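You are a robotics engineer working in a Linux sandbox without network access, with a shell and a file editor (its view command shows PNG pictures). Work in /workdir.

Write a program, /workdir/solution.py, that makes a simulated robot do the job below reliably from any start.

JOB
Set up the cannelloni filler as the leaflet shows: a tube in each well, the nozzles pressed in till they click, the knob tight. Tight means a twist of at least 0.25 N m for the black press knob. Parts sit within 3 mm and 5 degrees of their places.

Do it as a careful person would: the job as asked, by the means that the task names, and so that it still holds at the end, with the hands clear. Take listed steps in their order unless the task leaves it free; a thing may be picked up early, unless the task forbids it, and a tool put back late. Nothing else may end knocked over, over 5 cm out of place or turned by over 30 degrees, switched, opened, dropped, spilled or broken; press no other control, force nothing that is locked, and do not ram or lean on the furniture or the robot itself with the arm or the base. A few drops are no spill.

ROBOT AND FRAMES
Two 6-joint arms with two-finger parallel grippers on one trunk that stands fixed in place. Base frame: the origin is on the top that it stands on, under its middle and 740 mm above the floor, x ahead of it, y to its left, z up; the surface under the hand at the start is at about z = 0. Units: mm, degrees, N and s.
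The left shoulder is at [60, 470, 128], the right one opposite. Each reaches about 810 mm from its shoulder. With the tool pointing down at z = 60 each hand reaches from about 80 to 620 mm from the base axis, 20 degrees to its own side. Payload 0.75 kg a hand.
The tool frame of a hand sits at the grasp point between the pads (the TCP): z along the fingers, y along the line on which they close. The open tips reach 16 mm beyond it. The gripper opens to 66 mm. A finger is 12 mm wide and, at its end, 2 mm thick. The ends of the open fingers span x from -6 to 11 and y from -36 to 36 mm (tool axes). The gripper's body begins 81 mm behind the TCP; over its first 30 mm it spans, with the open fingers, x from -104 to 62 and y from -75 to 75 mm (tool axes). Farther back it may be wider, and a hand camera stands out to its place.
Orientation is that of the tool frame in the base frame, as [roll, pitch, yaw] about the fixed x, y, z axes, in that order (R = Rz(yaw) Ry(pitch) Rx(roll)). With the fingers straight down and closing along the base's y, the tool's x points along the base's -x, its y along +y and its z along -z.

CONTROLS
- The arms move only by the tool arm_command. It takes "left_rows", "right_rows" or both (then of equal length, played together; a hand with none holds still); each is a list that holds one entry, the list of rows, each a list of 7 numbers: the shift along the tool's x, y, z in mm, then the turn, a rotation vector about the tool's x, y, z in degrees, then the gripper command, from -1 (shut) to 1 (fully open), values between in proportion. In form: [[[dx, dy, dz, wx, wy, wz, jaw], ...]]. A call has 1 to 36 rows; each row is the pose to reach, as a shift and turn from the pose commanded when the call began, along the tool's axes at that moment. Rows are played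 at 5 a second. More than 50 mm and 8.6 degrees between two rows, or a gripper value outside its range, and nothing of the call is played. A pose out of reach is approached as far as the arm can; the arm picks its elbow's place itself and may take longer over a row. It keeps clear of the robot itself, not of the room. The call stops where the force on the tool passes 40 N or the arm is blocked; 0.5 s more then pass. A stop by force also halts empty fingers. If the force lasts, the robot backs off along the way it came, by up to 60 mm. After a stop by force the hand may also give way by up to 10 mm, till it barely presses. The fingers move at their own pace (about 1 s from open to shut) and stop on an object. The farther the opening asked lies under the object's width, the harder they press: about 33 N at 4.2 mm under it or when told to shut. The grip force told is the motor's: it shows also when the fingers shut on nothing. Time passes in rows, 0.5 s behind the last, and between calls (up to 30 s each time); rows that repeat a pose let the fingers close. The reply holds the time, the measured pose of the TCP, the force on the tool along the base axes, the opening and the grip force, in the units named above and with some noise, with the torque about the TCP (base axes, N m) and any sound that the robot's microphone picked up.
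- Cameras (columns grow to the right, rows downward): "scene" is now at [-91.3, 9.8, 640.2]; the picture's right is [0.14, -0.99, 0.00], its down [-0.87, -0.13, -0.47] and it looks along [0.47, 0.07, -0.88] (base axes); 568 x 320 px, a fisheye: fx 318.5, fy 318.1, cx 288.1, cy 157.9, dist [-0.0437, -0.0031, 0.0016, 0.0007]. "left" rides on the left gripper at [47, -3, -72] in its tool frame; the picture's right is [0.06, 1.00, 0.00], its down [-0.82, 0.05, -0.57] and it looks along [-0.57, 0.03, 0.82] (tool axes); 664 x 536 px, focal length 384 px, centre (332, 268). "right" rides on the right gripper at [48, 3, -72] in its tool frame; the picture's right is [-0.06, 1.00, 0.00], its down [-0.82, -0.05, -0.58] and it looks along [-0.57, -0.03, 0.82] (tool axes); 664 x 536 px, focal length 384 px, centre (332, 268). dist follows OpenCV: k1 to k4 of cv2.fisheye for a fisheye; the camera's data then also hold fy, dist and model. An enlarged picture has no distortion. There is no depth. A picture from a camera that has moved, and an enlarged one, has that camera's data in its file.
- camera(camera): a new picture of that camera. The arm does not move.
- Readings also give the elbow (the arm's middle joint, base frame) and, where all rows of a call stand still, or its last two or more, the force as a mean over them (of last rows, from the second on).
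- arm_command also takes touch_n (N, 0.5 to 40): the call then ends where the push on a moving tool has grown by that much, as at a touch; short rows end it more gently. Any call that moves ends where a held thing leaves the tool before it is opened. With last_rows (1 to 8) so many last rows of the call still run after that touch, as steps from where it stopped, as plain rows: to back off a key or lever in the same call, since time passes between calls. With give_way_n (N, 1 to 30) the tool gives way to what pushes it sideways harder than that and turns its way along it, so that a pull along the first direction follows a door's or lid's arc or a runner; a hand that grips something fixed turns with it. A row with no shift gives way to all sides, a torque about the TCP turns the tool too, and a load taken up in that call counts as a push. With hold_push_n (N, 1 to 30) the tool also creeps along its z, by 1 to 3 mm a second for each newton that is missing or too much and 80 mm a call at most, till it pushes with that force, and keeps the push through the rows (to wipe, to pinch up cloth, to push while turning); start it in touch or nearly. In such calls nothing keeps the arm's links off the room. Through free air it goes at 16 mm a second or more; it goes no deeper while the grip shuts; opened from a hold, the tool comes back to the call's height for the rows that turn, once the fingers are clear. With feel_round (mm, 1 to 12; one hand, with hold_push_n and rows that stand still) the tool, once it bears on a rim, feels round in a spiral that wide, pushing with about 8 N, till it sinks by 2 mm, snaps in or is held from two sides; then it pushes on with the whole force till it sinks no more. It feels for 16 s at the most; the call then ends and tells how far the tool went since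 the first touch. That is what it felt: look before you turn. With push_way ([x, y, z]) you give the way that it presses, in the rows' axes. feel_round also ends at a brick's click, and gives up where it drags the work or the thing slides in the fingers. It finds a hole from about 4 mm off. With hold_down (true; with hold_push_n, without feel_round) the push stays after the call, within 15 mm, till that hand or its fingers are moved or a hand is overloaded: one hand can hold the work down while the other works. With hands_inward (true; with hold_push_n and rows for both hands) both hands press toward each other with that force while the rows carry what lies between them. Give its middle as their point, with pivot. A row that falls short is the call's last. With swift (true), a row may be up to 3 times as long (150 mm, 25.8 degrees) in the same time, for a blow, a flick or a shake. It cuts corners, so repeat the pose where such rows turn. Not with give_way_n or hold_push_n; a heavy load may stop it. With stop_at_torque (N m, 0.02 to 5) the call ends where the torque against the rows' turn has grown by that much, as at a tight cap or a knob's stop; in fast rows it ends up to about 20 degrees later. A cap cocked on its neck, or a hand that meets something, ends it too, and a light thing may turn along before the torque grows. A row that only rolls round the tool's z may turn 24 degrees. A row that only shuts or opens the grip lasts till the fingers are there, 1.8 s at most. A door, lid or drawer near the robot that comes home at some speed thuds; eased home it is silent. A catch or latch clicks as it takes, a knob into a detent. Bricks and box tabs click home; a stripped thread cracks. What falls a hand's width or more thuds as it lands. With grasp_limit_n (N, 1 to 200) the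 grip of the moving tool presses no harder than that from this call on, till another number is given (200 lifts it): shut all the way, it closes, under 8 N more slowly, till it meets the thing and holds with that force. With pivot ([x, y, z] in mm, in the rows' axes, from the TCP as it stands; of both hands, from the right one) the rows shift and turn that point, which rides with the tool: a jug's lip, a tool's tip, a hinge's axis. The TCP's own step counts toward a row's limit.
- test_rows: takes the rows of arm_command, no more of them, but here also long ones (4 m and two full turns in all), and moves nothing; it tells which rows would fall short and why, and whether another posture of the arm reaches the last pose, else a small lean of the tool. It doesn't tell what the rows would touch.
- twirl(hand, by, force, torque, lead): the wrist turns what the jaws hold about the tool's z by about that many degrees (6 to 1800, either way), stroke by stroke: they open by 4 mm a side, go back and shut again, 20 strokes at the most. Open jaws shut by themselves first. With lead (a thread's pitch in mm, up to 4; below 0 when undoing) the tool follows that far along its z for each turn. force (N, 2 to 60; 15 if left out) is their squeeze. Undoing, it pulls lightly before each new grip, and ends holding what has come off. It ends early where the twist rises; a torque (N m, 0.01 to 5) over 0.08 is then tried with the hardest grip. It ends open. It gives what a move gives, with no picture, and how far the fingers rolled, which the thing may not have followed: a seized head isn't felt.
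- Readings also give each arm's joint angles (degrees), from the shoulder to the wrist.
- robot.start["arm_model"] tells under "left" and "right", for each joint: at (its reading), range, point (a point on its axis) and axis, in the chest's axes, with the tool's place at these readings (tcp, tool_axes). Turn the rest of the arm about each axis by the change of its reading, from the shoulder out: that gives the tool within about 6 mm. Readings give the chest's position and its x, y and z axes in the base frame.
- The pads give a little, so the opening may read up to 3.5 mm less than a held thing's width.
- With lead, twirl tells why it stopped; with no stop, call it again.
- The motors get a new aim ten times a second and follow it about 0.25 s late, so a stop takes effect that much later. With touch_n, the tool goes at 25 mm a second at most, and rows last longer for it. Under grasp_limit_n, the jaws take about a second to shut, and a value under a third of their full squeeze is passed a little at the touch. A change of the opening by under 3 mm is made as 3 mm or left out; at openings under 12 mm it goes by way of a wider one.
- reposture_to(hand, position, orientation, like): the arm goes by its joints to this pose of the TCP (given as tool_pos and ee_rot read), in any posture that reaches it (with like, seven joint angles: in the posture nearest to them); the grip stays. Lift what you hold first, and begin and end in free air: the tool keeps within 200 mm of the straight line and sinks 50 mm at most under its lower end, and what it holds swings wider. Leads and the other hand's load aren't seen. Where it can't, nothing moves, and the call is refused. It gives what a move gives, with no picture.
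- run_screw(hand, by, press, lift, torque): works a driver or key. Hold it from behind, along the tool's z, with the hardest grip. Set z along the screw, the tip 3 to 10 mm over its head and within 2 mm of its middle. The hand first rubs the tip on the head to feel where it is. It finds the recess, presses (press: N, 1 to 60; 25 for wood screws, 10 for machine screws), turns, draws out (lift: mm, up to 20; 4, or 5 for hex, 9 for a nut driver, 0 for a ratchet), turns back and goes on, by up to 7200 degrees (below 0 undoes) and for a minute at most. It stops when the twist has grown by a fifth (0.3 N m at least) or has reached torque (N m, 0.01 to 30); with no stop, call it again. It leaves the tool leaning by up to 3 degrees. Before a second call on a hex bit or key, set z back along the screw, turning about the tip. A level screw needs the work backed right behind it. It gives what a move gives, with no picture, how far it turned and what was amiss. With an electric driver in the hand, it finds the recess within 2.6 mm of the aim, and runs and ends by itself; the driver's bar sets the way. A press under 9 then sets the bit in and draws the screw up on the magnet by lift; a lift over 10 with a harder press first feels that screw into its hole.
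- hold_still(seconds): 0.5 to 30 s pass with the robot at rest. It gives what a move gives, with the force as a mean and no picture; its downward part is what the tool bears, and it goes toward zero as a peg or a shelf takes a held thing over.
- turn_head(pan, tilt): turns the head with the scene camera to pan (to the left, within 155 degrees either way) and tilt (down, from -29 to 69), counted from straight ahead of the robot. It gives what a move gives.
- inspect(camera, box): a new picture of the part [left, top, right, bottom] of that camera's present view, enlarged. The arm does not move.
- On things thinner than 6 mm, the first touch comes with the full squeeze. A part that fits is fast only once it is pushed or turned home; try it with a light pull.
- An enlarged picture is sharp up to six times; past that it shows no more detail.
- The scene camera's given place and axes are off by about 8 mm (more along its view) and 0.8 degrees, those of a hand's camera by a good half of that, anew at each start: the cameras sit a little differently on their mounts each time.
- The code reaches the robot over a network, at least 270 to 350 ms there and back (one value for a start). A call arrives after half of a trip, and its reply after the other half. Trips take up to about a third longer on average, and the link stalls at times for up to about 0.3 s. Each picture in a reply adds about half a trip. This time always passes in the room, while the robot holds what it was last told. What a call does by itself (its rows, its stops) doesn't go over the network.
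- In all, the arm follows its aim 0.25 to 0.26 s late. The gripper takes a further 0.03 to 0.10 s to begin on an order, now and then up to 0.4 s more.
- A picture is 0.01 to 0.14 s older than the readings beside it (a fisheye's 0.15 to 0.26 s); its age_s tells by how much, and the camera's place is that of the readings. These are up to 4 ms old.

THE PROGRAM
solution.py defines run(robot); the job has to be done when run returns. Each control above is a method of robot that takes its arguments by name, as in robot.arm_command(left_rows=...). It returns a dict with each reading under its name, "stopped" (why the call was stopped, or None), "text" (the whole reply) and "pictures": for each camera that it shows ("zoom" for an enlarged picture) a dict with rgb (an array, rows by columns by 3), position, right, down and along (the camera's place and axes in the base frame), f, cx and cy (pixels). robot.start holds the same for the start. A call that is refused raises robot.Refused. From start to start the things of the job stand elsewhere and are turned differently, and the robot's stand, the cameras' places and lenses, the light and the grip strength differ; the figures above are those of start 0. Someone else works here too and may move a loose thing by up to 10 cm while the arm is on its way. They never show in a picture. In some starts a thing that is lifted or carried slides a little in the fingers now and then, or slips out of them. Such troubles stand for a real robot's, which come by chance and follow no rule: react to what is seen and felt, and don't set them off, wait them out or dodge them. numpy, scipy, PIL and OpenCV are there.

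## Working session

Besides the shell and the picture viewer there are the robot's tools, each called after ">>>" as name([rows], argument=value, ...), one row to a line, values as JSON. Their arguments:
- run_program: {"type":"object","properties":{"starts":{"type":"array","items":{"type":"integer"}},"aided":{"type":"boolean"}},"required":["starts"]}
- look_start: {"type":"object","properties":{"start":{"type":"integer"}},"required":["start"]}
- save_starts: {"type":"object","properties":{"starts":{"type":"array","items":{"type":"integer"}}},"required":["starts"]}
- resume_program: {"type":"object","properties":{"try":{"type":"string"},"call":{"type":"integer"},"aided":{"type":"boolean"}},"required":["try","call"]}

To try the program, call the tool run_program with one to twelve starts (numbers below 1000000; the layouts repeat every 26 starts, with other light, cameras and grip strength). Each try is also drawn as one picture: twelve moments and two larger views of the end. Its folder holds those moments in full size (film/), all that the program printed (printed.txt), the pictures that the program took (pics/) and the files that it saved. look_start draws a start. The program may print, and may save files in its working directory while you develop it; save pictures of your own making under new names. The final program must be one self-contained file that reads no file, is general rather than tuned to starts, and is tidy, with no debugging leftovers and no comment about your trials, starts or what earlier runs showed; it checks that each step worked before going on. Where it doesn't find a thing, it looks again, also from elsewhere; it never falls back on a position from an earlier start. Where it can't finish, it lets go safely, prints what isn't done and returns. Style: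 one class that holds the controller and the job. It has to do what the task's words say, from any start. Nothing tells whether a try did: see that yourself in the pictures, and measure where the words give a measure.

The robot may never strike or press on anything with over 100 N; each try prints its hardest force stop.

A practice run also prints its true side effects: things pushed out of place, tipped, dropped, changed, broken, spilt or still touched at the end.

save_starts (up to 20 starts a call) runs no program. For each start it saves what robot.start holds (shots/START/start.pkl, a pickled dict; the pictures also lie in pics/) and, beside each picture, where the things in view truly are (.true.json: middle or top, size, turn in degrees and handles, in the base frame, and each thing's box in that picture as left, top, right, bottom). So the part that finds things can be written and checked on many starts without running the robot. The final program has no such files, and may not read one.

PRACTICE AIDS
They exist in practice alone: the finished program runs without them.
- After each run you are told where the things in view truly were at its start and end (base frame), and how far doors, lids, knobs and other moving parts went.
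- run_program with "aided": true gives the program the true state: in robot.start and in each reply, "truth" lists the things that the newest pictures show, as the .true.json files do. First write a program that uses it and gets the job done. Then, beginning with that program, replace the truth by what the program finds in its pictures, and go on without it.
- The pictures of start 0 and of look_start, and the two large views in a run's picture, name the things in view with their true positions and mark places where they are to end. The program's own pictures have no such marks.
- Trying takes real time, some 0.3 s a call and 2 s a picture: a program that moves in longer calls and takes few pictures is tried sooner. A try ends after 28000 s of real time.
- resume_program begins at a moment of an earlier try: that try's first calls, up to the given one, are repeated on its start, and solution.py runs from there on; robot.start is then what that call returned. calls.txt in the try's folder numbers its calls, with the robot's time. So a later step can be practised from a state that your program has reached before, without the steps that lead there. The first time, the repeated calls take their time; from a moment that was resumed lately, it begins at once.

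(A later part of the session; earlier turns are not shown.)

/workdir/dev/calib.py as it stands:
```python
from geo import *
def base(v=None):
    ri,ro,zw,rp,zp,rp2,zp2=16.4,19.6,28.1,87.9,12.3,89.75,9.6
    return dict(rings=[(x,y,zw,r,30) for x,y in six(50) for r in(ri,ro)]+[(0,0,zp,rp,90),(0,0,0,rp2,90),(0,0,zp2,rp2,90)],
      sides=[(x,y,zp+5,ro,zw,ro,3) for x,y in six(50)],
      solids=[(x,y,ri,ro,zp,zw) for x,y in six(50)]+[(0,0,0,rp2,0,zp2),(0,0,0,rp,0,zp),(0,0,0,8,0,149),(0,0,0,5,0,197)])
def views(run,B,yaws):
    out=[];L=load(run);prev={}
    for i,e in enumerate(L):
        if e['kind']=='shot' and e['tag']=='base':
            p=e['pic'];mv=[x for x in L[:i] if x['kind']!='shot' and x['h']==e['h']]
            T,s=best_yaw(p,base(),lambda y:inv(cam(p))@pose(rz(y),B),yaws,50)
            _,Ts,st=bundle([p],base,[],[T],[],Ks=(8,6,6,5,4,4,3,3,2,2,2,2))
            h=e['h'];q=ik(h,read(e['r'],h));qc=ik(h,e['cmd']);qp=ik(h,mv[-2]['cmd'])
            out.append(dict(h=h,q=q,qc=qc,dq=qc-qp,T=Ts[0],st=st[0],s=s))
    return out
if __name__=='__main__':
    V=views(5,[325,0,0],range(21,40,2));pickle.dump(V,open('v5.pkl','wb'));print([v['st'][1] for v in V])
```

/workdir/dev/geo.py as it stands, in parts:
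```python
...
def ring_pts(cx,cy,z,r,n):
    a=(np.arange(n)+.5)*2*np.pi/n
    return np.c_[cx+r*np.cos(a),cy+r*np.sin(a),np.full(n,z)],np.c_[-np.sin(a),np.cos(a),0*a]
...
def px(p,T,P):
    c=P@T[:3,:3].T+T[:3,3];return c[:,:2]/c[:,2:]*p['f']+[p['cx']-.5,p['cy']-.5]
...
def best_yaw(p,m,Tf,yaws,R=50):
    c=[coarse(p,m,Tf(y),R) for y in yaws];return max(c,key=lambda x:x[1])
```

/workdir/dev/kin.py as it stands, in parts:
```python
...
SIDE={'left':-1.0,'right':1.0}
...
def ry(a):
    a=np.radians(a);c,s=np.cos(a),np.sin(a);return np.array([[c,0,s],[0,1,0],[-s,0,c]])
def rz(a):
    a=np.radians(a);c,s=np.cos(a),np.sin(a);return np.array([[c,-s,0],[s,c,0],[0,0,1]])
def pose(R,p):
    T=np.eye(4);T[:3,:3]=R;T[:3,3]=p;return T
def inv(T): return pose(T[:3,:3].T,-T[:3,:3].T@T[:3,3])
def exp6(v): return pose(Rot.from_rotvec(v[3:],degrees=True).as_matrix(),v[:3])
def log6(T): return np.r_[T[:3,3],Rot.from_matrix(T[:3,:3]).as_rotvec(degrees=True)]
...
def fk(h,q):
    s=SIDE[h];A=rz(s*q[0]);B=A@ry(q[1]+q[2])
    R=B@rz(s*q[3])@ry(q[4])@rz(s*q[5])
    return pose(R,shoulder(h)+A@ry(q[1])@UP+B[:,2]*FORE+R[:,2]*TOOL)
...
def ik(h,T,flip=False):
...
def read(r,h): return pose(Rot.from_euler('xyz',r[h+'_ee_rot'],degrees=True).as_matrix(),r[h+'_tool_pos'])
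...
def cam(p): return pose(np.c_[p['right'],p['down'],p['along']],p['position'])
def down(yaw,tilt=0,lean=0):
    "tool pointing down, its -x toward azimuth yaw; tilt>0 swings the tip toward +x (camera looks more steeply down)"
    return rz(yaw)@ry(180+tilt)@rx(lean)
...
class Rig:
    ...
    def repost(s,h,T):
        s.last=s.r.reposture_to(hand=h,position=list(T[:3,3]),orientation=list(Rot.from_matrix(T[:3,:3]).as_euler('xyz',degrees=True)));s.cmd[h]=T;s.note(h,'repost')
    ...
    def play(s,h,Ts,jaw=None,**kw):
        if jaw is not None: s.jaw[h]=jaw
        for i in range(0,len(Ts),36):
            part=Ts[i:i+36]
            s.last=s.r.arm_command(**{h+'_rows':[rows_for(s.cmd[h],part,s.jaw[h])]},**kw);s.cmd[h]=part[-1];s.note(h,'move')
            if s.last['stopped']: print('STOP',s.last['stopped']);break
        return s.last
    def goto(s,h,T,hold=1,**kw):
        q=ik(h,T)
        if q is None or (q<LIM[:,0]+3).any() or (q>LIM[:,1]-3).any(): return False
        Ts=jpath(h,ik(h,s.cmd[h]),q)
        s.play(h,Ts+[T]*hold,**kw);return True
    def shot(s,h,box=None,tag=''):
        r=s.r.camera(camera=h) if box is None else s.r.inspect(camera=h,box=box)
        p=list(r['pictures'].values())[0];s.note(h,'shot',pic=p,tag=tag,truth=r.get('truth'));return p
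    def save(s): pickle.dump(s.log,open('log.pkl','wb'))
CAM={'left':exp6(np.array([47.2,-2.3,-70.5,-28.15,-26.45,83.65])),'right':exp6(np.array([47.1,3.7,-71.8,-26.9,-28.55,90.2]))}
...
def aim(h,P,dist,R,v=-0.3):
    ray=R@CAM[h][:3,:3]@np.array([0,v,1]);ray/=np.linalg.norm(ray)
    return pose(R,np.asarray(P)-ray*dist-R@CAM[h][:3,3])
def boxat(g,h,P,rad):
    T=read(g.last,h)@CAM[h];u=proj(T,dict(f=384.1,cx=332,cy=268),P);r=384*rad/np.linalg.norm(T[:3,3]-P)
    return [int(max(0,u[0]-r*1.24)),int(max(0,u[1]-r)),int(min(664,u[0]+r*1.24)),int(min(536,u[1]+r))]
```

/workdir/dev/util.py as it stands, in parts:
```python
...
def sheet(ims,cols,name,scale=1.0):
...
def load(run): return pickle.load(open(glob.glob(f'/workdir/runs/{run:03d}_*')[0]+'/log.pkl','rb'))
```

```bash
cd /workdir/dev; cat > fish.py <<'EOF'
from calib import *
from scipy.optimize import least_squares
def fproj(p,T,P):
    c=(P-T[:3,3])@T[:3,:3];r=np.hypot(c[:,0],c[:,1]);th=np.arctan2(r,c[:,2]);k=p['dist']
    d=th*(1+k[0]*th**2+k[1]*th**4+k[2]*th**6+k[3]*th**8)
    return np.c_[c[:,0]/r*d*p['f']+p['cx'],c[:,1]/r*d*p['fy']+p['cy']]
def truecam(s):
    d=pickle.load(open(f'/workdir/shots/{s}/start.pkl','rb'));p=d['pictures']['scene']
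    th=[t for t in json.load(open(f'/workdir/shots/{s}/pics/000_scene.true.json'))['things'] if 'box' in t and t['tilt']==0 and t['box'][1]>0 and t['box'][3]<319 and t['box'][0]>0 and t['box'][2]<567 and 'piston' not in t['name'] and 'disc' not in t['name']]
    def res(x):
        T=cam(p)@exp6(x);r=[]
        for t in th:
            P=np.vstack([ring_pts(*t['centre'][:2],z,t['size'][0]/2,24)[0] for z in t['foot_top_z']]);u=fproj(p,T,P)
            b=np.array(t['box']);r+=list((u.min(0)+u.max(0))/2-(b[:2]+b[2:])/2)
        return np.r_[r,x/[8,8,8,.8,.8,.8]*.4]
    o=least_squares(res,np.zeros(6),loss='soft_l1');return p,cam(p)@exp6(o.x),o
if __name__=='__main__':
  ims=[]
  for s in range(13):
    p,T,o=truecam(s)
    xs=np.arange(800,-150,-2.);ys=np.arange(750,-850,-2.)
    P=np.stack(np.broadcast_arrays(xs[:,None],ys[None,:],np.array(0.)),-1).reshape(-1,3);u=fproj(p,T,P).reshape(len(xs),len(ys),2).astype(np.float32)-.5
    ims.append(cv2.remap(p['rgb'],u[...,0],u[...,1],cv2.INTER_LINEAR))
    for x in range(0,800,200): cv2.line(ims[-1],(0,(800-x)//2),(800,(800-x)//2),(255,255,0),1)
    for y in range(-800,800,200): cv2.line(ims[-1],((750-y)//2,0),((750-y)//2,500),(255,255,0),1)
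    # rectified pinhole toward the base
    z=np.array([320,0,20.])-T[:3,3];z/=np.linalg.norm(z);x=np.cross(z,[0,0,1]);x/=np.linalg.norm(x);R=np.c_[x,np.cross(z,x),z]
    g=np.stack(np.meshgrid(np.arange(400)-199.5,np.arange(400)-199.5),-1).reshape(-1,2)/800
    u=fproj(p,T,np.c_[g,np.ones(len(g))]@R.T+T[:3,3]).reshape(400,400,2).astype(np.float32)-.5
    q=dict(rgb=cv2.remap(p['rgb'],u[...,0],u[...,1],cv2.INTER_CUBIC),f=800,cx=200,cy=200);C=pose(R,T[:3,3])
    Tb,sc=best_yaw(q,base(),lambda y:inv(C)@pose(rz(y),[320,0,0]),range(0,60,4),70)
    W=C@Tb;c=W[:3,3]+[0,0,25];c=C[:3,3]+(c-C[:3,3])*(25-C[2,3])/(c[2]-C[2,3])
    print(s,o.x,c[:2],round(log6(W)[5]),round(sc,2),'r left %.0f right %.0f'%(np.hypot(c[0]-60,c[1]-470),np.hypot(c[0]-60,c[1]+470)))
  sheet([ims[i] for i in(0,2,3,7,6,10)],3,'a',.75)
EOF
python3 fish.py; cd ..; cat > solution.py <<'EOF'
import sys; sys.path.insert(0,'/workdir/dev')
from kin import *
def run(robot):
    g=Rig(robot)
    park={'left':pose(down(0),[380,420,300]),'right':pose(down(0),[380,-420,300])}
    for h in SIDE: g.repost(h,park[h])
    L,Rr='left','right'
    # the left hand, seen level by the right hand's camera
    P=np.array([300,150,280.])
    Rr_=down(100,0)@ry(-50)
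    T=aim(Rr,P+[0,0,60],420,Rr_,-0.3);print(T[:3,3],ik(Rr,T),g.goto(Rr,T,hold=2))
    for yaw,j in ((10,1),(100,1),(100,-1),(-80,0),(55,0)):
        print(g.goto(L,pose(down(yaw),P),hold=2));g.play(L,[g.cmd[L]]*2,jaw=j);g.shot(Rr,boxat(g,Rr,P+[0,0,90],150),f'hand{yaw}_{j}')
    g.goto(L,park[L])
    T=aim(Rr,np.array([0,0,250.]),420,down(140,0)@ry(-50),-0.3);print(T[:3,3],g.goto(Rr,T,hold=2));g.shot(Rr,tag='pole')
    # small-step behaviour of the joints
    g.goto(Rr,park[Rr])
    T=pose(down(-60),[350,100,240]);g.goto(L,T,hold=2);q=ik(L,T)
    for step in [0.2]*10+[-0.2]*14+[0.6]*4+[-1.5,1.5,-3,3]:
        q=q+step*np.array([1,-1,1,1,1,1]);g.play(L,[fk(L,q)]);print(step,np.round(ik(L,read(g.last,L))-q,2),np.round(ik(L,read(g.last,L))-ik(L,T),2),g.last['left_ft_force'])
    for i in range(2):
        g.last=robot.hold_still(seconds=2);print(np.round(ik(L,read(g.last,L))-q,2))
    g.save()
EOF
```

```text
0 [-4.07 -4.03  2.33 -1.16  0.14 -0.41] [327.26  11.19] 32 0.57 r left 531 right 550
1 [ 5.58  5.04  5.75 -0.23 -0.93  0.13] [370.49  -9.1 ] 32 0.14 r left 571 right 556
2 [ 9.84  1.82 -2.5   0.29  0.15  0.1 ] [328.3   11.07] 28 0.59 r left 532 right 551
3 [-4.6  -1.59  3.23  0.58  0.25 -0.44] [377.87 -12.3 ] 28 0.2 r left 578 right 557
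4 [ 1.21 -2.93 -8.26 -0.1   0.19  0.06] [327.41  10.87] 32 0.56 r left 531 right 550
5 [-4.61 -6.16 -7.38 -1.38 -0.71  0.  ] [331.08 -66.6 ] -3 0.18 r left 601 right 486
6 [ 9.54 -0.3   4.29  0.2  -1.63 -0.61] [371.78  -8.69] 35 0.17 r left 571 right 557
7 [ 2.19  2.08 -3.67 -0.67  0.23 -0.06] [377.81 -20.12] 19 0.19 r left 584 right 551
8 [-1.47  1.2   1.35  0.21 -0.53  0.4 ] [325.62  10.58] 28 0.63 r left 531 right 549
9 [-5.38  5.64  8.21 -0.62 -0.05  0.2 ] [274.64 -41.67] 30 0.59 r left 555 right 479
10 [ 0.57  1.36 -1.44  0.27 -0.25  0.25] [400.25 -23.12] -1 0.17 r left 599 right 562
11 [-3.37  4.16  6.27 -0.58 -0.23  0.03] [331.82 -66.05] 1 0.15 r left 601 right 487
12 [-2.41 -1.85 -6.11 -0.59 -0.62  0.29] [319.44 -18.14] 27 0.19 r left 553 right 521
```

View /workdir/v/a.png

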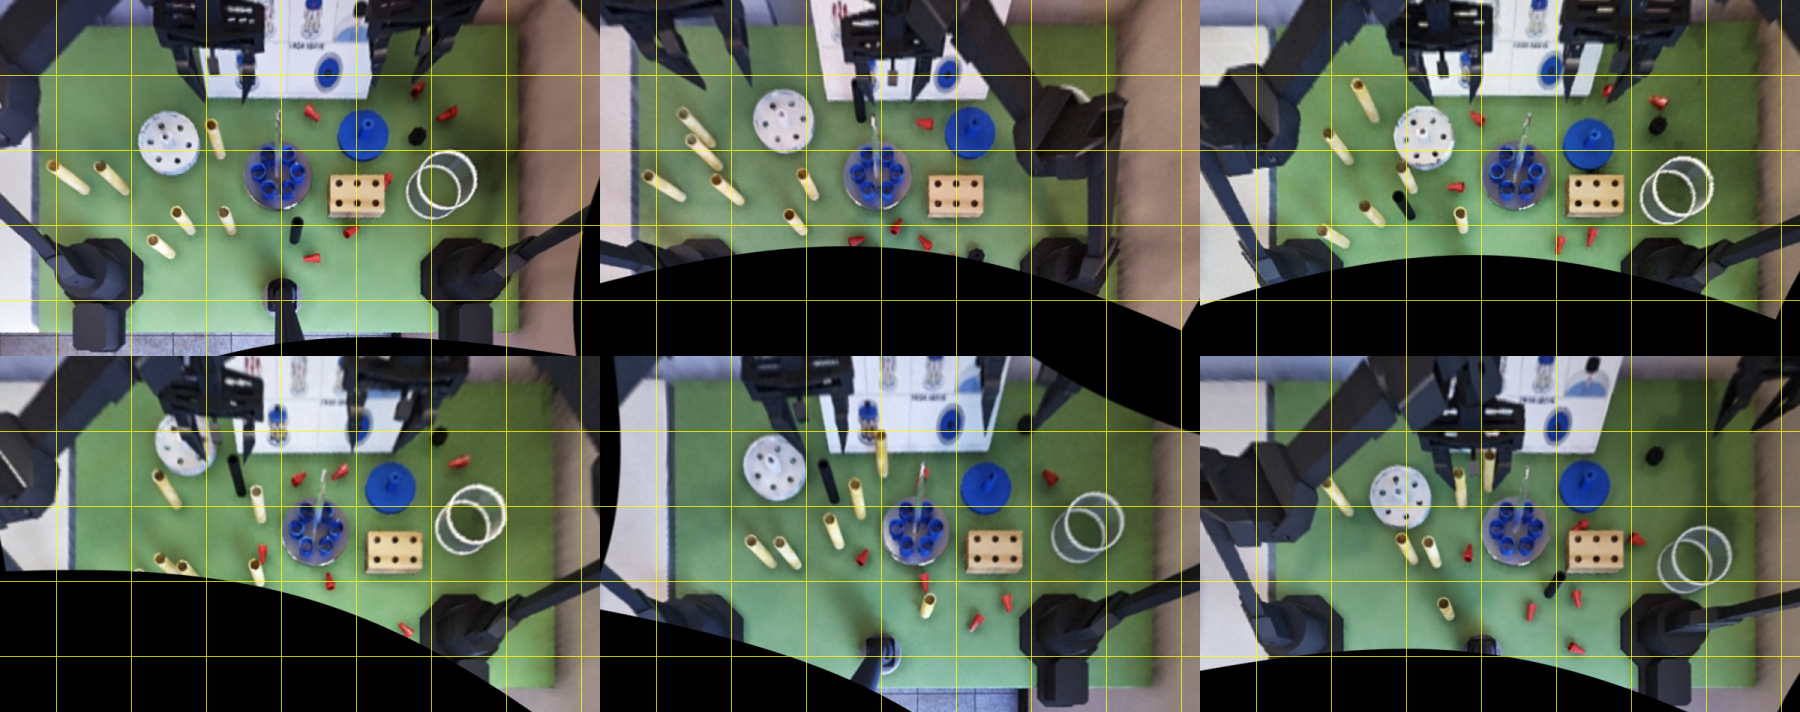

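>>> run_program(starts=[0], aided=true)

```text
start 0: the program ran to its end; ended at 94 s after 57 calls; force stops 0; side effects: none; picture: runs/007_start0/film.png
truly, at the start (base frame, mm): cannelloni tube middle [188.0, 134.0, 45.0], turned 156.0 degrees; cannelloni tube middle [390.0, 163.0, 45.0], turned -98.0 degrees; cannelloni tube middle [125.0, 296.0, 45.0], turned -52.0 degrees; cannelloni tube middle [295.0, 418.0, 45.0], turned -144.0 degrees; cannelloni tube middle [296.0, 527.0, 45.0], turned 85.0 degrees; cannelloni tube middle [188.0, 242.0, 45.0], turned 108.0 degrees; black spacer sleeve middle [163.0, -34.0, 48.0], turned 61.0 degrees; white nozzle disc middle [412.0, 295.0, 15.0], turned -95.0 degrees; clear barrel middle [286.0, -401.0, 28.0], turned 29.0 degrees; blue piston middle [435.0, -215.0, 20.0], turned -89.0 degrees; red nozzle middle [108.0, -78.0, 10.0], turned 87.0 degrees; red nozzle middle [486.0, -81.0, 10.0], turned -120.0 degrees; red nozzle middle [483.0, -431.0, 10.0], turned 107.0 degrees; red nozzle middle [554.0, -361.0, 10.0], turned -42.0 degrees; red nozzle middle [303.0, -271.0, 10.0], turned -156.0 degrees; red nozzle middle [181.0, -185.0, 10.0], turned -56.0 degrees
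truly, at the end (base frame, mm): cannelloni tube middle [188.0, 134.0, 45.0], turned 156.0 degrees; cannelloni tube middle [390.0, 163.0, 45.0], turned -98.0 degrees; cannelloni tube middle [125.0, 296.0, 45.0], turned -52.0 degrees; cannelloni tube middle [295.0, 418.0, 45.0], turned -144.0 degrees; cannelloni tube middle [296.0, 527.0, 45.0], turned 85.0 degrees; cannelloni tube middle [188.0, 242.0, 45.0], turned 108.0 degrees; black spacer sleeve middle [163.0, -34.0, 48.0], turned 61.0 degrees; white nozzle disc middle [412.0, 295.0, 15.0], turned -95.0 degrees; clear barrel middle [286.0, -401.0, 28.0], turned 29.0 degrees; blue piston middle [435.0, -215.0, 20.0], turned -89.0 degrees; red nozzle middle [108.0, -78.0, 10.0], turned 87.0 degrees; red nozzle middle [486.0, -81.0, 10.0], turned -120.0 degrees; red nozzle middle [483.0, -431.0, 10.0], turned 107.0 degrees; red nozzle middle [554.0, -361.0, 10.0], turned -42.0 degrees; red nozzle middle [303.0, -271.0, 10.0], turned -156.0 degrees; red nozzle middle [181.0, -185.0, 10.0], turned -56.0 degrees
 [1.21 0.24 2.   1.19 1.32 1.09] [0.7, -0.4, -2.0]
0.2 [-0.15  1.76  0.45 -0.39 -0.24 -0.16] [1.45 0.16 2.05 1.21 1.36 1.44] [6.7, -9.5, 2.6]
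0.2 [-0.24  1.81  0.26 -0.29 -0.18 -0.18] [1.56 0.01 2.06 1.51 1.62 1.62] [7.0, -8.8, 3.6]
0.2 [-0.21  1.75  0.46 -0.29 -0.2   0.01] [ 1.79 -0.25  2.46  1.71  1.8   2.01] [3.8, -4.5, 0.0]
-0.2 [-0.02  1.53  0.69 -0.1  -0.01  0.2 ] [ 1.78 -0.27  2.49  1.7   1.79  2.  ] [3.4, -5.6, 0.2]
-0.2 [0.13 1.36 0.42 0.05 0.21 0.33] [ 1.73 -0.24  2.02  1.65  1.81  1.93] [-1.9, 1.5, -2.7]
-0.2 [-0.02  1.22  0.3   0.29  0.19  0.28] [ 1.38 -0.18  1.7   1.69  1.59  1.68] [-2.3, 3.5, -2.8]
-0.2 [0.11 0.98 0.24 0.41 0.38 0.29] [ 1.31 -0.22  1.44  1.61  1.58  1.49] [-1.7, 1.9, -1.5]
-0.2 [ 0.1   0.74  0.34 -0.07  0.35  0.22] [ 1.1  -0.26  1.34  0.93  1.35  1.22] [-5.5, 6.5, -2.9]
-0.2 [0.19 0.58 0.32 0.04 0.52 0.09] [ 0.99 -0.22  1.12  0.84  1.32  0.89] [-5.5, 7.3, -3.6]
-0.2 [ 0.04  0.41  0.5   0.21  0.11 -0.08] [ 0.64 -0.19  1.1   0.81  0.71  0.52] [-2.3, 2.0, 0.6]
-0.2 [-0.12  0.46  0.48  0.4   0.29 -0.14] [0.28 0.06 0.88 0.8  0.69 0.26] [-5.2, 6.0, -2.2]
-0.2 [-0.05  0.35  0.66  0.32  0.17 -0.14] [0.15 0.15 0.86 0.52 0.37 0.06] [-5.5, 7.4, -3.9]
-0.2 [-0.01  0.27  0.87  0.34  0.03 -0.14] [-0.01  0.27  0.87  0.34  0.03 -0.14] [-4.4, 5.3, -2.0]
-0.2 [ 0.02  0.41  0.61  0.35  0.21 -0.15] [-0.18  0.61  0.41  0.15  0.01 -0.35] [-5.1, 5.8, -3.8]
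-0.2 [ 0.07  0.33  0.71  0.36  0.26 -0.04] [-0.33  0.73  0.31 -0.04 -0.14 -0.44] [-5.7, 6.2, -3.2]
-0.2 [ 0.12  0.36  0.58  0.29  0.32 -0.04] [-0.48  0.96 -0.02 -0.31 -0.28 -0.64] [-5.7, 7.3, -2.0]
-0.2 [ 0.19  0.38  0.61  0.23  0.12 -0.02] [-0.61  1.18 -0.19 -0.57 -0.68 -0.82] [-5.0, 7.4, -2.2]
0.6 [-0.2   1.13 -0.02 -0.24 -0.06 -0.49] [-0.4   1.33 -0.22 -0.44 -0.26 -0.69] [3.7, -4.1, 2.6]
0.6 [-0.35  1.72  0.26 -0.07 -0.41 -0.38] [ 0.05  1.32  0.66  0.33 -0.01  0.02] [6.1, -9.7, 2.1]
0.6 [-0.33  1.9   0.24 -0.04 -0.29 -0.22] [0.67 0.9  1.24 0.96 0.71 0.78] [7.0, -8.9, 2.0]
0.6 [-0.25  2.13 -0.17 -0.07 -0.15 -0.29] [1.35 0.53 1.43 1.53 1.45 1.31] [7.1, -9.0, 2.5]
-1.5 [0.03 0.55 0.6  0.07 0.49 0.27] [0.13 0.45 0.7  0.17 0.59 0.37] [-2.9, 4.1, -1.6]
1.5 [ 0.11  1.42  0.94 -0.23 -0.87 -0.09] [ 1.71 -0.18  2.54  1.37  0.73  1.51] [6.6, -8.5, 3.1]
-3 [0.01 0.12 1.2  0.26 0.11 0.2 ] [-1.39  1.52 -0.2  -1.14 -1.29 -1.2 ] [-4.7, 6.5, -2.8]
3 [ 0.54  1.86  0.05 -0.42 -0.36  0.31] [2.14 0.26 1.65 1.18 1.24 1.91] [5.7, -8.7, 3.5]
[ 0.52  1.86  0.1  -0.34 -0.2   0.32]
[ 0.52  1.86  0.1  -0.34 -0.2   0.32]
```

```bash
cd /workdir/dev; head -16 ../runs/007_start0/printed.txt; python3 - <<'EOF'
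from geo import *
L=load(7);ims=[]
for e in L:
    if e['kind']!='shot':continue
    p=e['pic'];im=np.clip(255*(p['rgb']/255.)**.55,0,255).astype(np.uint8)
    if e['tag'].startswith('hand'):
        # corrected poses from the joint offsets found above
        Tl=fk('left',ik('left',read(e['r'],'left'))+[0,.16,-.28,-.77,1.75,1.36]);Tl[:3,3]+=[5.4,0.8,0]
        C=fk('right',ik('right',read(e['r'],'right'))+[0,.83,-.24,-2.65,1.77,-4.97])@CAM['right']@exp6(np.array([-1.66,-1.76,1.56,-.55,.41,-.08]));C[:3,3]+=[1.2,7.3,0]
        T=inv(C)@Tl
        for ax in(0,1):
            e1=np.eye(3)[ax]
            if abs((T[:3,:3]@e1)[2])>.6: continue
            for z in range(20,-221,-20):
                for a in range(-120,121,20):
                    u=px(p,T,(e1*a+[0,0,z])[None])[0];cv2.circle(im,tuple(np.round(u).astype(int)),2 if a*z else 3,(255,0,0) if ax==0 and a>0 else (255,255,0) if ax==0 else (0,255,255),-1)
    ims.append(im)
sheet(ims,3,'a',.95)
EOF
```

```text
[ 348.85713245 -151.25816032  484.49952352] [ 28.0529629   18.94398362  23.820348    50.01926438 108.10246727
 -42.77928046] True
True
True
True
True
True
[ 231.07174759 -199.37238027  394.49952352] True
0.2 [ 0.01  0.46  0.4  -0.16  0.15  0.12] [0.21 0.26 0.6  0.04 0.35 0.32] [0.3, -0.8, 2.4]
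0.2 [-0.1   0.66  0.22 -0.04 -0.13  0.08] [0.3  0.26 0.62 0.36 0.27 0.48] [-0.9, 0.3, -0.6]
0.2 [-0.24  0.9   0.67 -0.13 -0.29 -0.04] [0.36 0.3  1.27 0.47 0.31 0.56] [0.3, 0.1, -1.1]
0.2 [-0.04  1.07  0.57 -0.36 -0.36 -0.14] [0.76 0.27 1.37 0.44 0.44 0.66] [2.2, -2.8, -0.1]
0.2 [-0.18  1.28  0.37 -0.09 -0.21 -0.28] [0.82 0.28 1.37 0.91 0.79 0.72] [4.8, -4.2, 1.1]
0.2 [-0.17  1.46  0.73 -0.16 -0.33 -0.33] [1.03 0.26 1.93 1.04 0.87 0.87] [5.9, -9.1, 4.0]
0.2 [-0.19  1.64  0.6  -0.21 -0.08 -0.31] [1.21 0.24 2.   1.19 1.32 1.09] [0.7, -0.4, -2.0]
0.2 [-0.15  1.76  0.45 -0.39 -0.24 -0.16] [1.45 0.16 2.05 1.21 1.36 1.44] [6.7, -9.5, 2.6]
```

View /workdir/v/a.png

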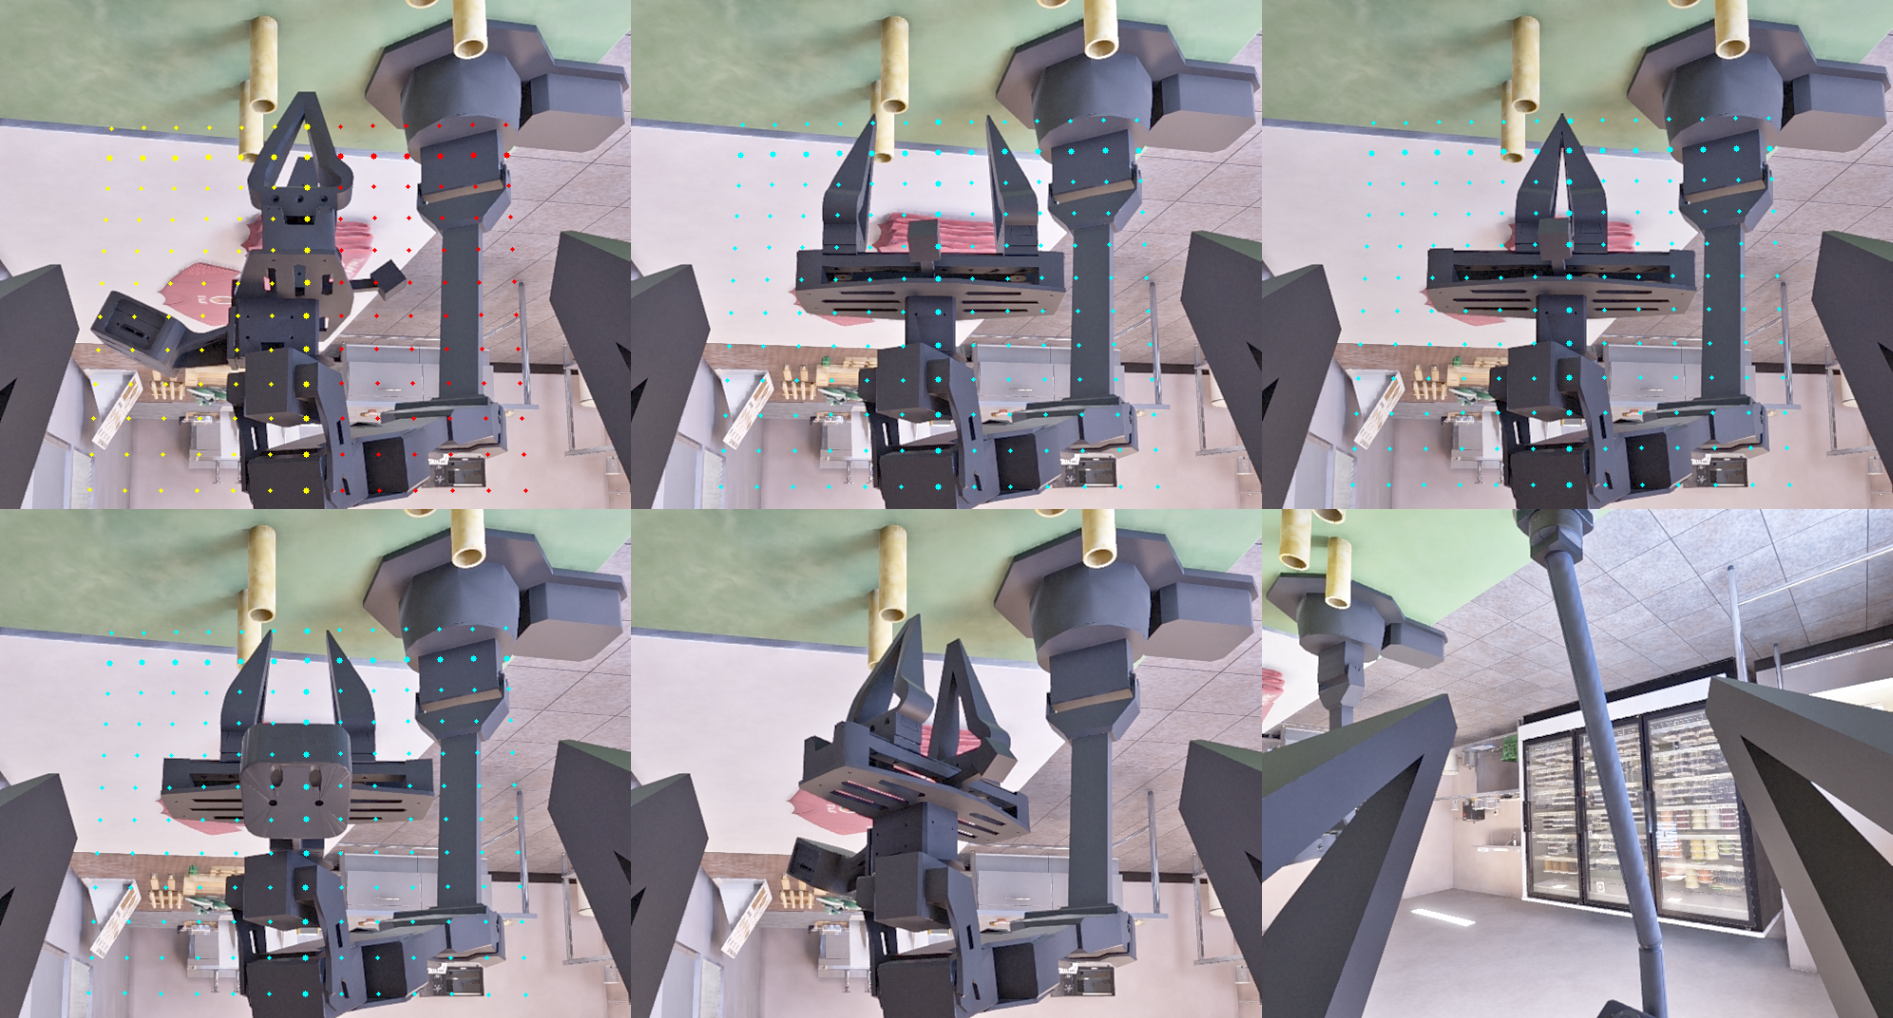

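```bash
cd /workdir; cat > solution.py <<'EOF'
import sys; sys.path.insert(0,'/workdir/dev')
from kin import *
def run(robot):
    g=Rig(robot)
    park={'left':pose(down(0),[380,420,300]),'right':pose(down(0),[380,-420,300])}
    for h in SIDE: g.repost(h,park[h])
    L='left';out={}
    T=pose(down(120,25),[500,300,170]);g.goto(L,T,hold=2);q0=ik(L,T);print(q0)
    def go(q1,n,key):
        q=ik(L,g.cmd[L]);g.play(L,[fk(L,q+(q1-q)*i/n) for i in range(1,n+1)])
        out.setdefault(key,[]).append((q1-q0,ik(L,read(g.last,L))-q0))
    for j in (0,1,2,3,4):
        e=np.eye(6)[j];q=q0.copy()
        for s in [1]*4+[-1]*4: q=q+e*s*1.5;go(q,8,('ramp',j))
        for s in [1]*3+[-1]*3: q=q+e*s*1.5;go(q,2,('fast',j))
        for s in [1]*14+[-1]*14: q=q+e*s*.1*(2 if j==1 else 1);go(q,1,('step',j))
    for n in (3,8,16):
        for s in [-1]*4+[1]*4:
            T=T.copy();T[2,3]+=s*12;go(ik(L,T),n,('vert',n))
    pickle.dump(out,open('out.pkl','wb'))
EOF
```

```text
(no output)
```

>>> run_program(starts=[0], aided=true)

```text
start 0: the program ran to its end; ended at 364 s after 237 calls; force stops 0; side effects: none; picture: runs/008_start0/film.png
truly, at the start (base frame, mm): cannelloni tube middle [188.0, 134.0, 45.0], turned 156.0 degrees; cannelloni tube middle [390.0, 163.0, 45.0], turned -98.0 degrees; cannelloni tube middle [125.0, 296.0, 45.0], turned -52.0 degrees; cannelloni tube middle [295.0, 418.0, 45.0], turned -144.0 degrees; cannelloni tube middle [296.0, 527.0, 45.0], turned 85.0 degrees; cannelloni tube middle [188.0, 242.0, 45.0], turned 108.0 degrees; black spacer sleeve middle [163.0, -34.0, 48.0], turned 61.0 degrees; white nozzle disc middle [412.0, 295.0, 15.0], turned -95.0 degrees; clear barrel middle [286.0, -401.0, 28.0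], turned 29.0 degrees; blue piston middle [435.0, -215.0, 20.0], turned -89.0 degrees; red nozzle middle [108.0, -78.0, 10.0], turned 87.0 degrees; red nozzle middle [486.0, -81.0, 10.0], turned -120.0 degrees; red nozzle middle [483.0, -431.0, 10.0], turned 107.0 degrees; red nozzle middle [554.0, -361.0, 10.0], turned -42.0 degrees; red nozzle middle [303.0, -271.0, 10.0], turned -156.0 degrees; red nozzle middle [181.0, -185.0, 10.0], turned -56.0 degrees
truly, at the end (base frame, mm): cannelloni tube middle [188.0, 134.0, 45.0], turned 156.0 degrees; cannelloni tube middle [390.0, 163.0, 45.0], turned -98.0 degrees; cannelloni tube middle [125.0, 296.0, 45.0], turned -52.0 degrees; cannelloni tube middle [295.0, 418.0, 45.0], turned -144.0 degrees; cannelloni tube middle [296.0, 527.0, 45.0], turned 85.0 degrees; cannelloni tube middle [188.0, 242.0, 45.0], turned 108.0 degrees; black spacer sleeve middle [163.0, -34.0, 48.0], turned 61.0 degrees; white nozzle disc middle [412.0, 295.0, 15.0], turned -95.0 degrees; clear barrel middle [286.0, -401.0, 28.0], turned 29.0 degrees; blue piston middle [435.0, -215.0, 20.0], turned -89.0 degrees; red nozzle middle [108.0, -78.0, 10.0], turned 87.0 degrees; red nozzle middle [486.0, -81.0, 10.0], turned -120.0 degrees; red nozzle middle [483.0, -431.0, 10.0], turned 107.0 degrees; red nozzle middle [554.0, -361.0, 10.0], turned -42.0 degrees; red nozzle middle [303.0, -271.0, 10.0], turned -156.0 degrees; red nozzle middle [181.0, -185.0, 10.0], turned -56.0 degrees
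[ 13.69138038  10.9752024   90.63698059  20.23481273  62.07044327
 126.71264273]
```

```bash
cd /workdir/dev; python3 - <<'EOF'
from geo import *
o=pickle.load(open(glob.glob('/workdir/runs/008*')[0]+'/out.pkl','rb'))
for k,v in o.items():
    c=np.array([a for a,b in v]);r=np.array([b for a,b in v])
    if k[0]=='vert':
        print(k)
        for j in range(5): print('   ',j,(r-c)[:,j], 'dq',round(c[1,j]-c[0,j],2))
    else:
        j=k[1];print(k,'err' if k[0]!='step' else 'pos',(r-c)[:,j] if k[0]!='step' else r[:,j],'others ptp',np.ptp(r-c,axis=0))
EOF
```

```text
('ramp', 0) err [-0.   -0.25 -0.04 -0.13  0.19  0.02  0.23  0.02] others ptp [0.48 0.28 0.17 0.28 0.29 0.42]
('fast', 0) err [-0.01 -0.09 -0.12  0.07  0.17  0.15] others ptp [0.29 0.07 0.12 0.1  0.28 0.42]
('step', 0) pos [0.15 0.15 0.15 0.16 0.4  0.43 0.5  0.63 0.71 0.82 0.95 1.   1.05 1.22 1.22 1.22 1.22 1.18 0.97 0.93 0.84 0.72 0.73 0.59 0.42 0.29 0.3  0.18] others ptp [0.48 0.1  0.12 0.15 0.27 0.34]
('ramp', 1) err [ 0.21 -0.05  0.26  0.15  1.75  1.99  1.74  1.79] others ptp [0.12 2.04 0.31 0.2  0.44 0.54]
('fast', 1) err [0.37 0.19 0.22 1.73 1.91 2.08] others ptp [0.03 1.89 0.12 0.17 0.25 0.2 ]
('step', 1) pos [2.09 2.01 1.98 1.98 2.   2.01 2.03 2.02 2.02 2.24 2.26 2.85 2.93 2.98 3.05 3.03 3.03 3.01 3.01 3.01 3.01 3.01 2.94 2.56 2.6  2.1  2.05 1.78] others ptp [0.08 1.93 0.28 0.24 0.34 0.26]
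('ramp', 2) err [0.1  0.16 0.19 0.16 0.68 0.61 0.81 0.72] others ptp [0.05 0.06 0.71 0.17 0.31 0.09]
('fast', 2) err [0.19 0.37 0.35 0.54 0.97 0.57] others ptp [0.09 0.07 0.78 0.21 0.45 0.32]
('step', 2) pos [0.64 0.64 0.61 0.63 0.63 0.74 1.02 1.11 1.11 1.15 1.21 1.5  1.51 1.46 1.49 1.49 1.34 1.4  1.4  1.42 1.26 1.02 1.02 1.02 0.9  0.9  0.66 0.64] others ptp [0.06 0.12 0.64 0.29 0.63 0.46]
('ramp', 3) err [-0.07 -0.36 -0.27 -0.29 -0.06  0.3   0.09 -0.32] others ptp [0.05 0.06 0.18 0.66 0.41 0.57]
('fast', 3) err [-0.41 -0.4  -0.26  0.32  0.03  0.2 ] others ptp [0.06 0.04 0.11 0.73 0.25 0.42]
('step', 3) pos [0.21 0.21 0.03 0.09 0.09 0.08 0.19 0.65 0.65 0.62 0.62 0.62 0.67 1.38 1.38 1.38 1.14 1.14 1.14 1.14 1.14 0.88 0.88 0.68 0.68 0.45 0.46 0.4 ] others ptp [0.21 0.13 0.19 1.08 0.4  0.45]
('ramp', 4) err [-0.43 -0.27 -0.46 -0.3   0.45  0.68  0.67  0.6 ] others ptp [0.15 0.05 0.32 0.43 1.15 0.29]
('fast', 4) err [-0.43 -0.31 -0.34  0.46  0.7   0.19] others ptp [0.05 0.04 0.08 0.13 1.12 0.2 ]
('step', 4) pos [0.19 0.18 0.18 0.14 0.14 0.22 0.3  0.22 0.24 1.23 1.12 1.28 1.38 1.38 1.43 1.43 1.43 1.36 1.36 1.09 1.09 1.09 1.14 0.39 0.37 0.45 0.45 0.45] others ptp [0.18 0.21 0.48 0.34 1.3  0.55]
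('vert', 3)
    0 [-0.11 -0.09 -0.11 -0.13 -0.1  -0.06 -0.08 -0.05] dq 0.0
    1 [0.86 0.36 0.26 0.29 1.05 1.63 1.84 1.76] dq 0.58
    2 [-0.38 -0.35  0.01 -0.06  0.48  0.81  0.68  0.75] dq 1.55
    3 [-0.51 -0.63 -0.49 -0.48 -0.19 -0.14 -0.12 -0.13] dq 0.46
    4 [ 0.7   0.61  0.31  0.39  0.02 -0.16 -0.05 -0.06] dq -1.99
('vert', 8)
    0 [-0.05 -0.05 -0.05 -0.07 -0.07 -0.06 -0.04 -0.07] dq 0.0
    1 [1.31 0.7  0.18 0.4  1.16 1.82 1.77 1.79] dq 0.58
    2 [-0.31  0.13 -0.03 -0.05  0.6   0.69  0.81  0.63] dq 1.55
    3 [-0.46 -0.44 -0.51 -0.46 -0.15 -0.13 -0.09 -0.03] dq 0.46
    4 [ 0.48  0.2   0.43  0.27 -0.03 -0.05 -0.09  0.01] dq -1.99
('vert', 16)
    0 [-0.06 -0.1  -0.05 -0.08 -0.04 -0.04 -0.05 -0.04] dq 0.0
    1 [1.27 0.72 0.24 0.24 1.03 1.66 1.77 1.75] dq 0.58
    2 [ 0.27 -0.22  0.08  0.2   0.61  0.69  0.7   0.79] dq 1.55
    3 [-0.35 -0.38 -0.47 -0.44 -0.15 -0.19 -0.14 -0.15] dq 0.46
    4 [ 0.31  0.5   0.28  0.18 -0.07 -0.1  -0.01 -0.12] dq -1.99
```

```bash
cd /workdir/dev; python3 - <<'EOF'
from geo import *
ims=[]
for s in range(12):
    d=pickle.load(open(f'/workdir/shots/{s}/start.pkl','rb'))
    ims.append(d['pictures']['left' if s%2 else 'right']['rgb'])
sheet(ims,4,'a',.6)
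S={e['tag']:e for e in load(6) if e['kind']=='shot'}
o=[]
for k in('jaw1','jaw0'):
    im=np.clip(255*(S[k]['pic']['rgb']/255.)**.6,0,255).astype(np.uint8);print(S[k]['r']['left_grip_width'])
    im=cv2.resize(im,None,fx=1.4,fy=1.4,interpolation=cv2.INTER_CUBIC)
    o.append(im)
sheet(o,2,'b')
EOF
```

```text
66.0
33.1
```

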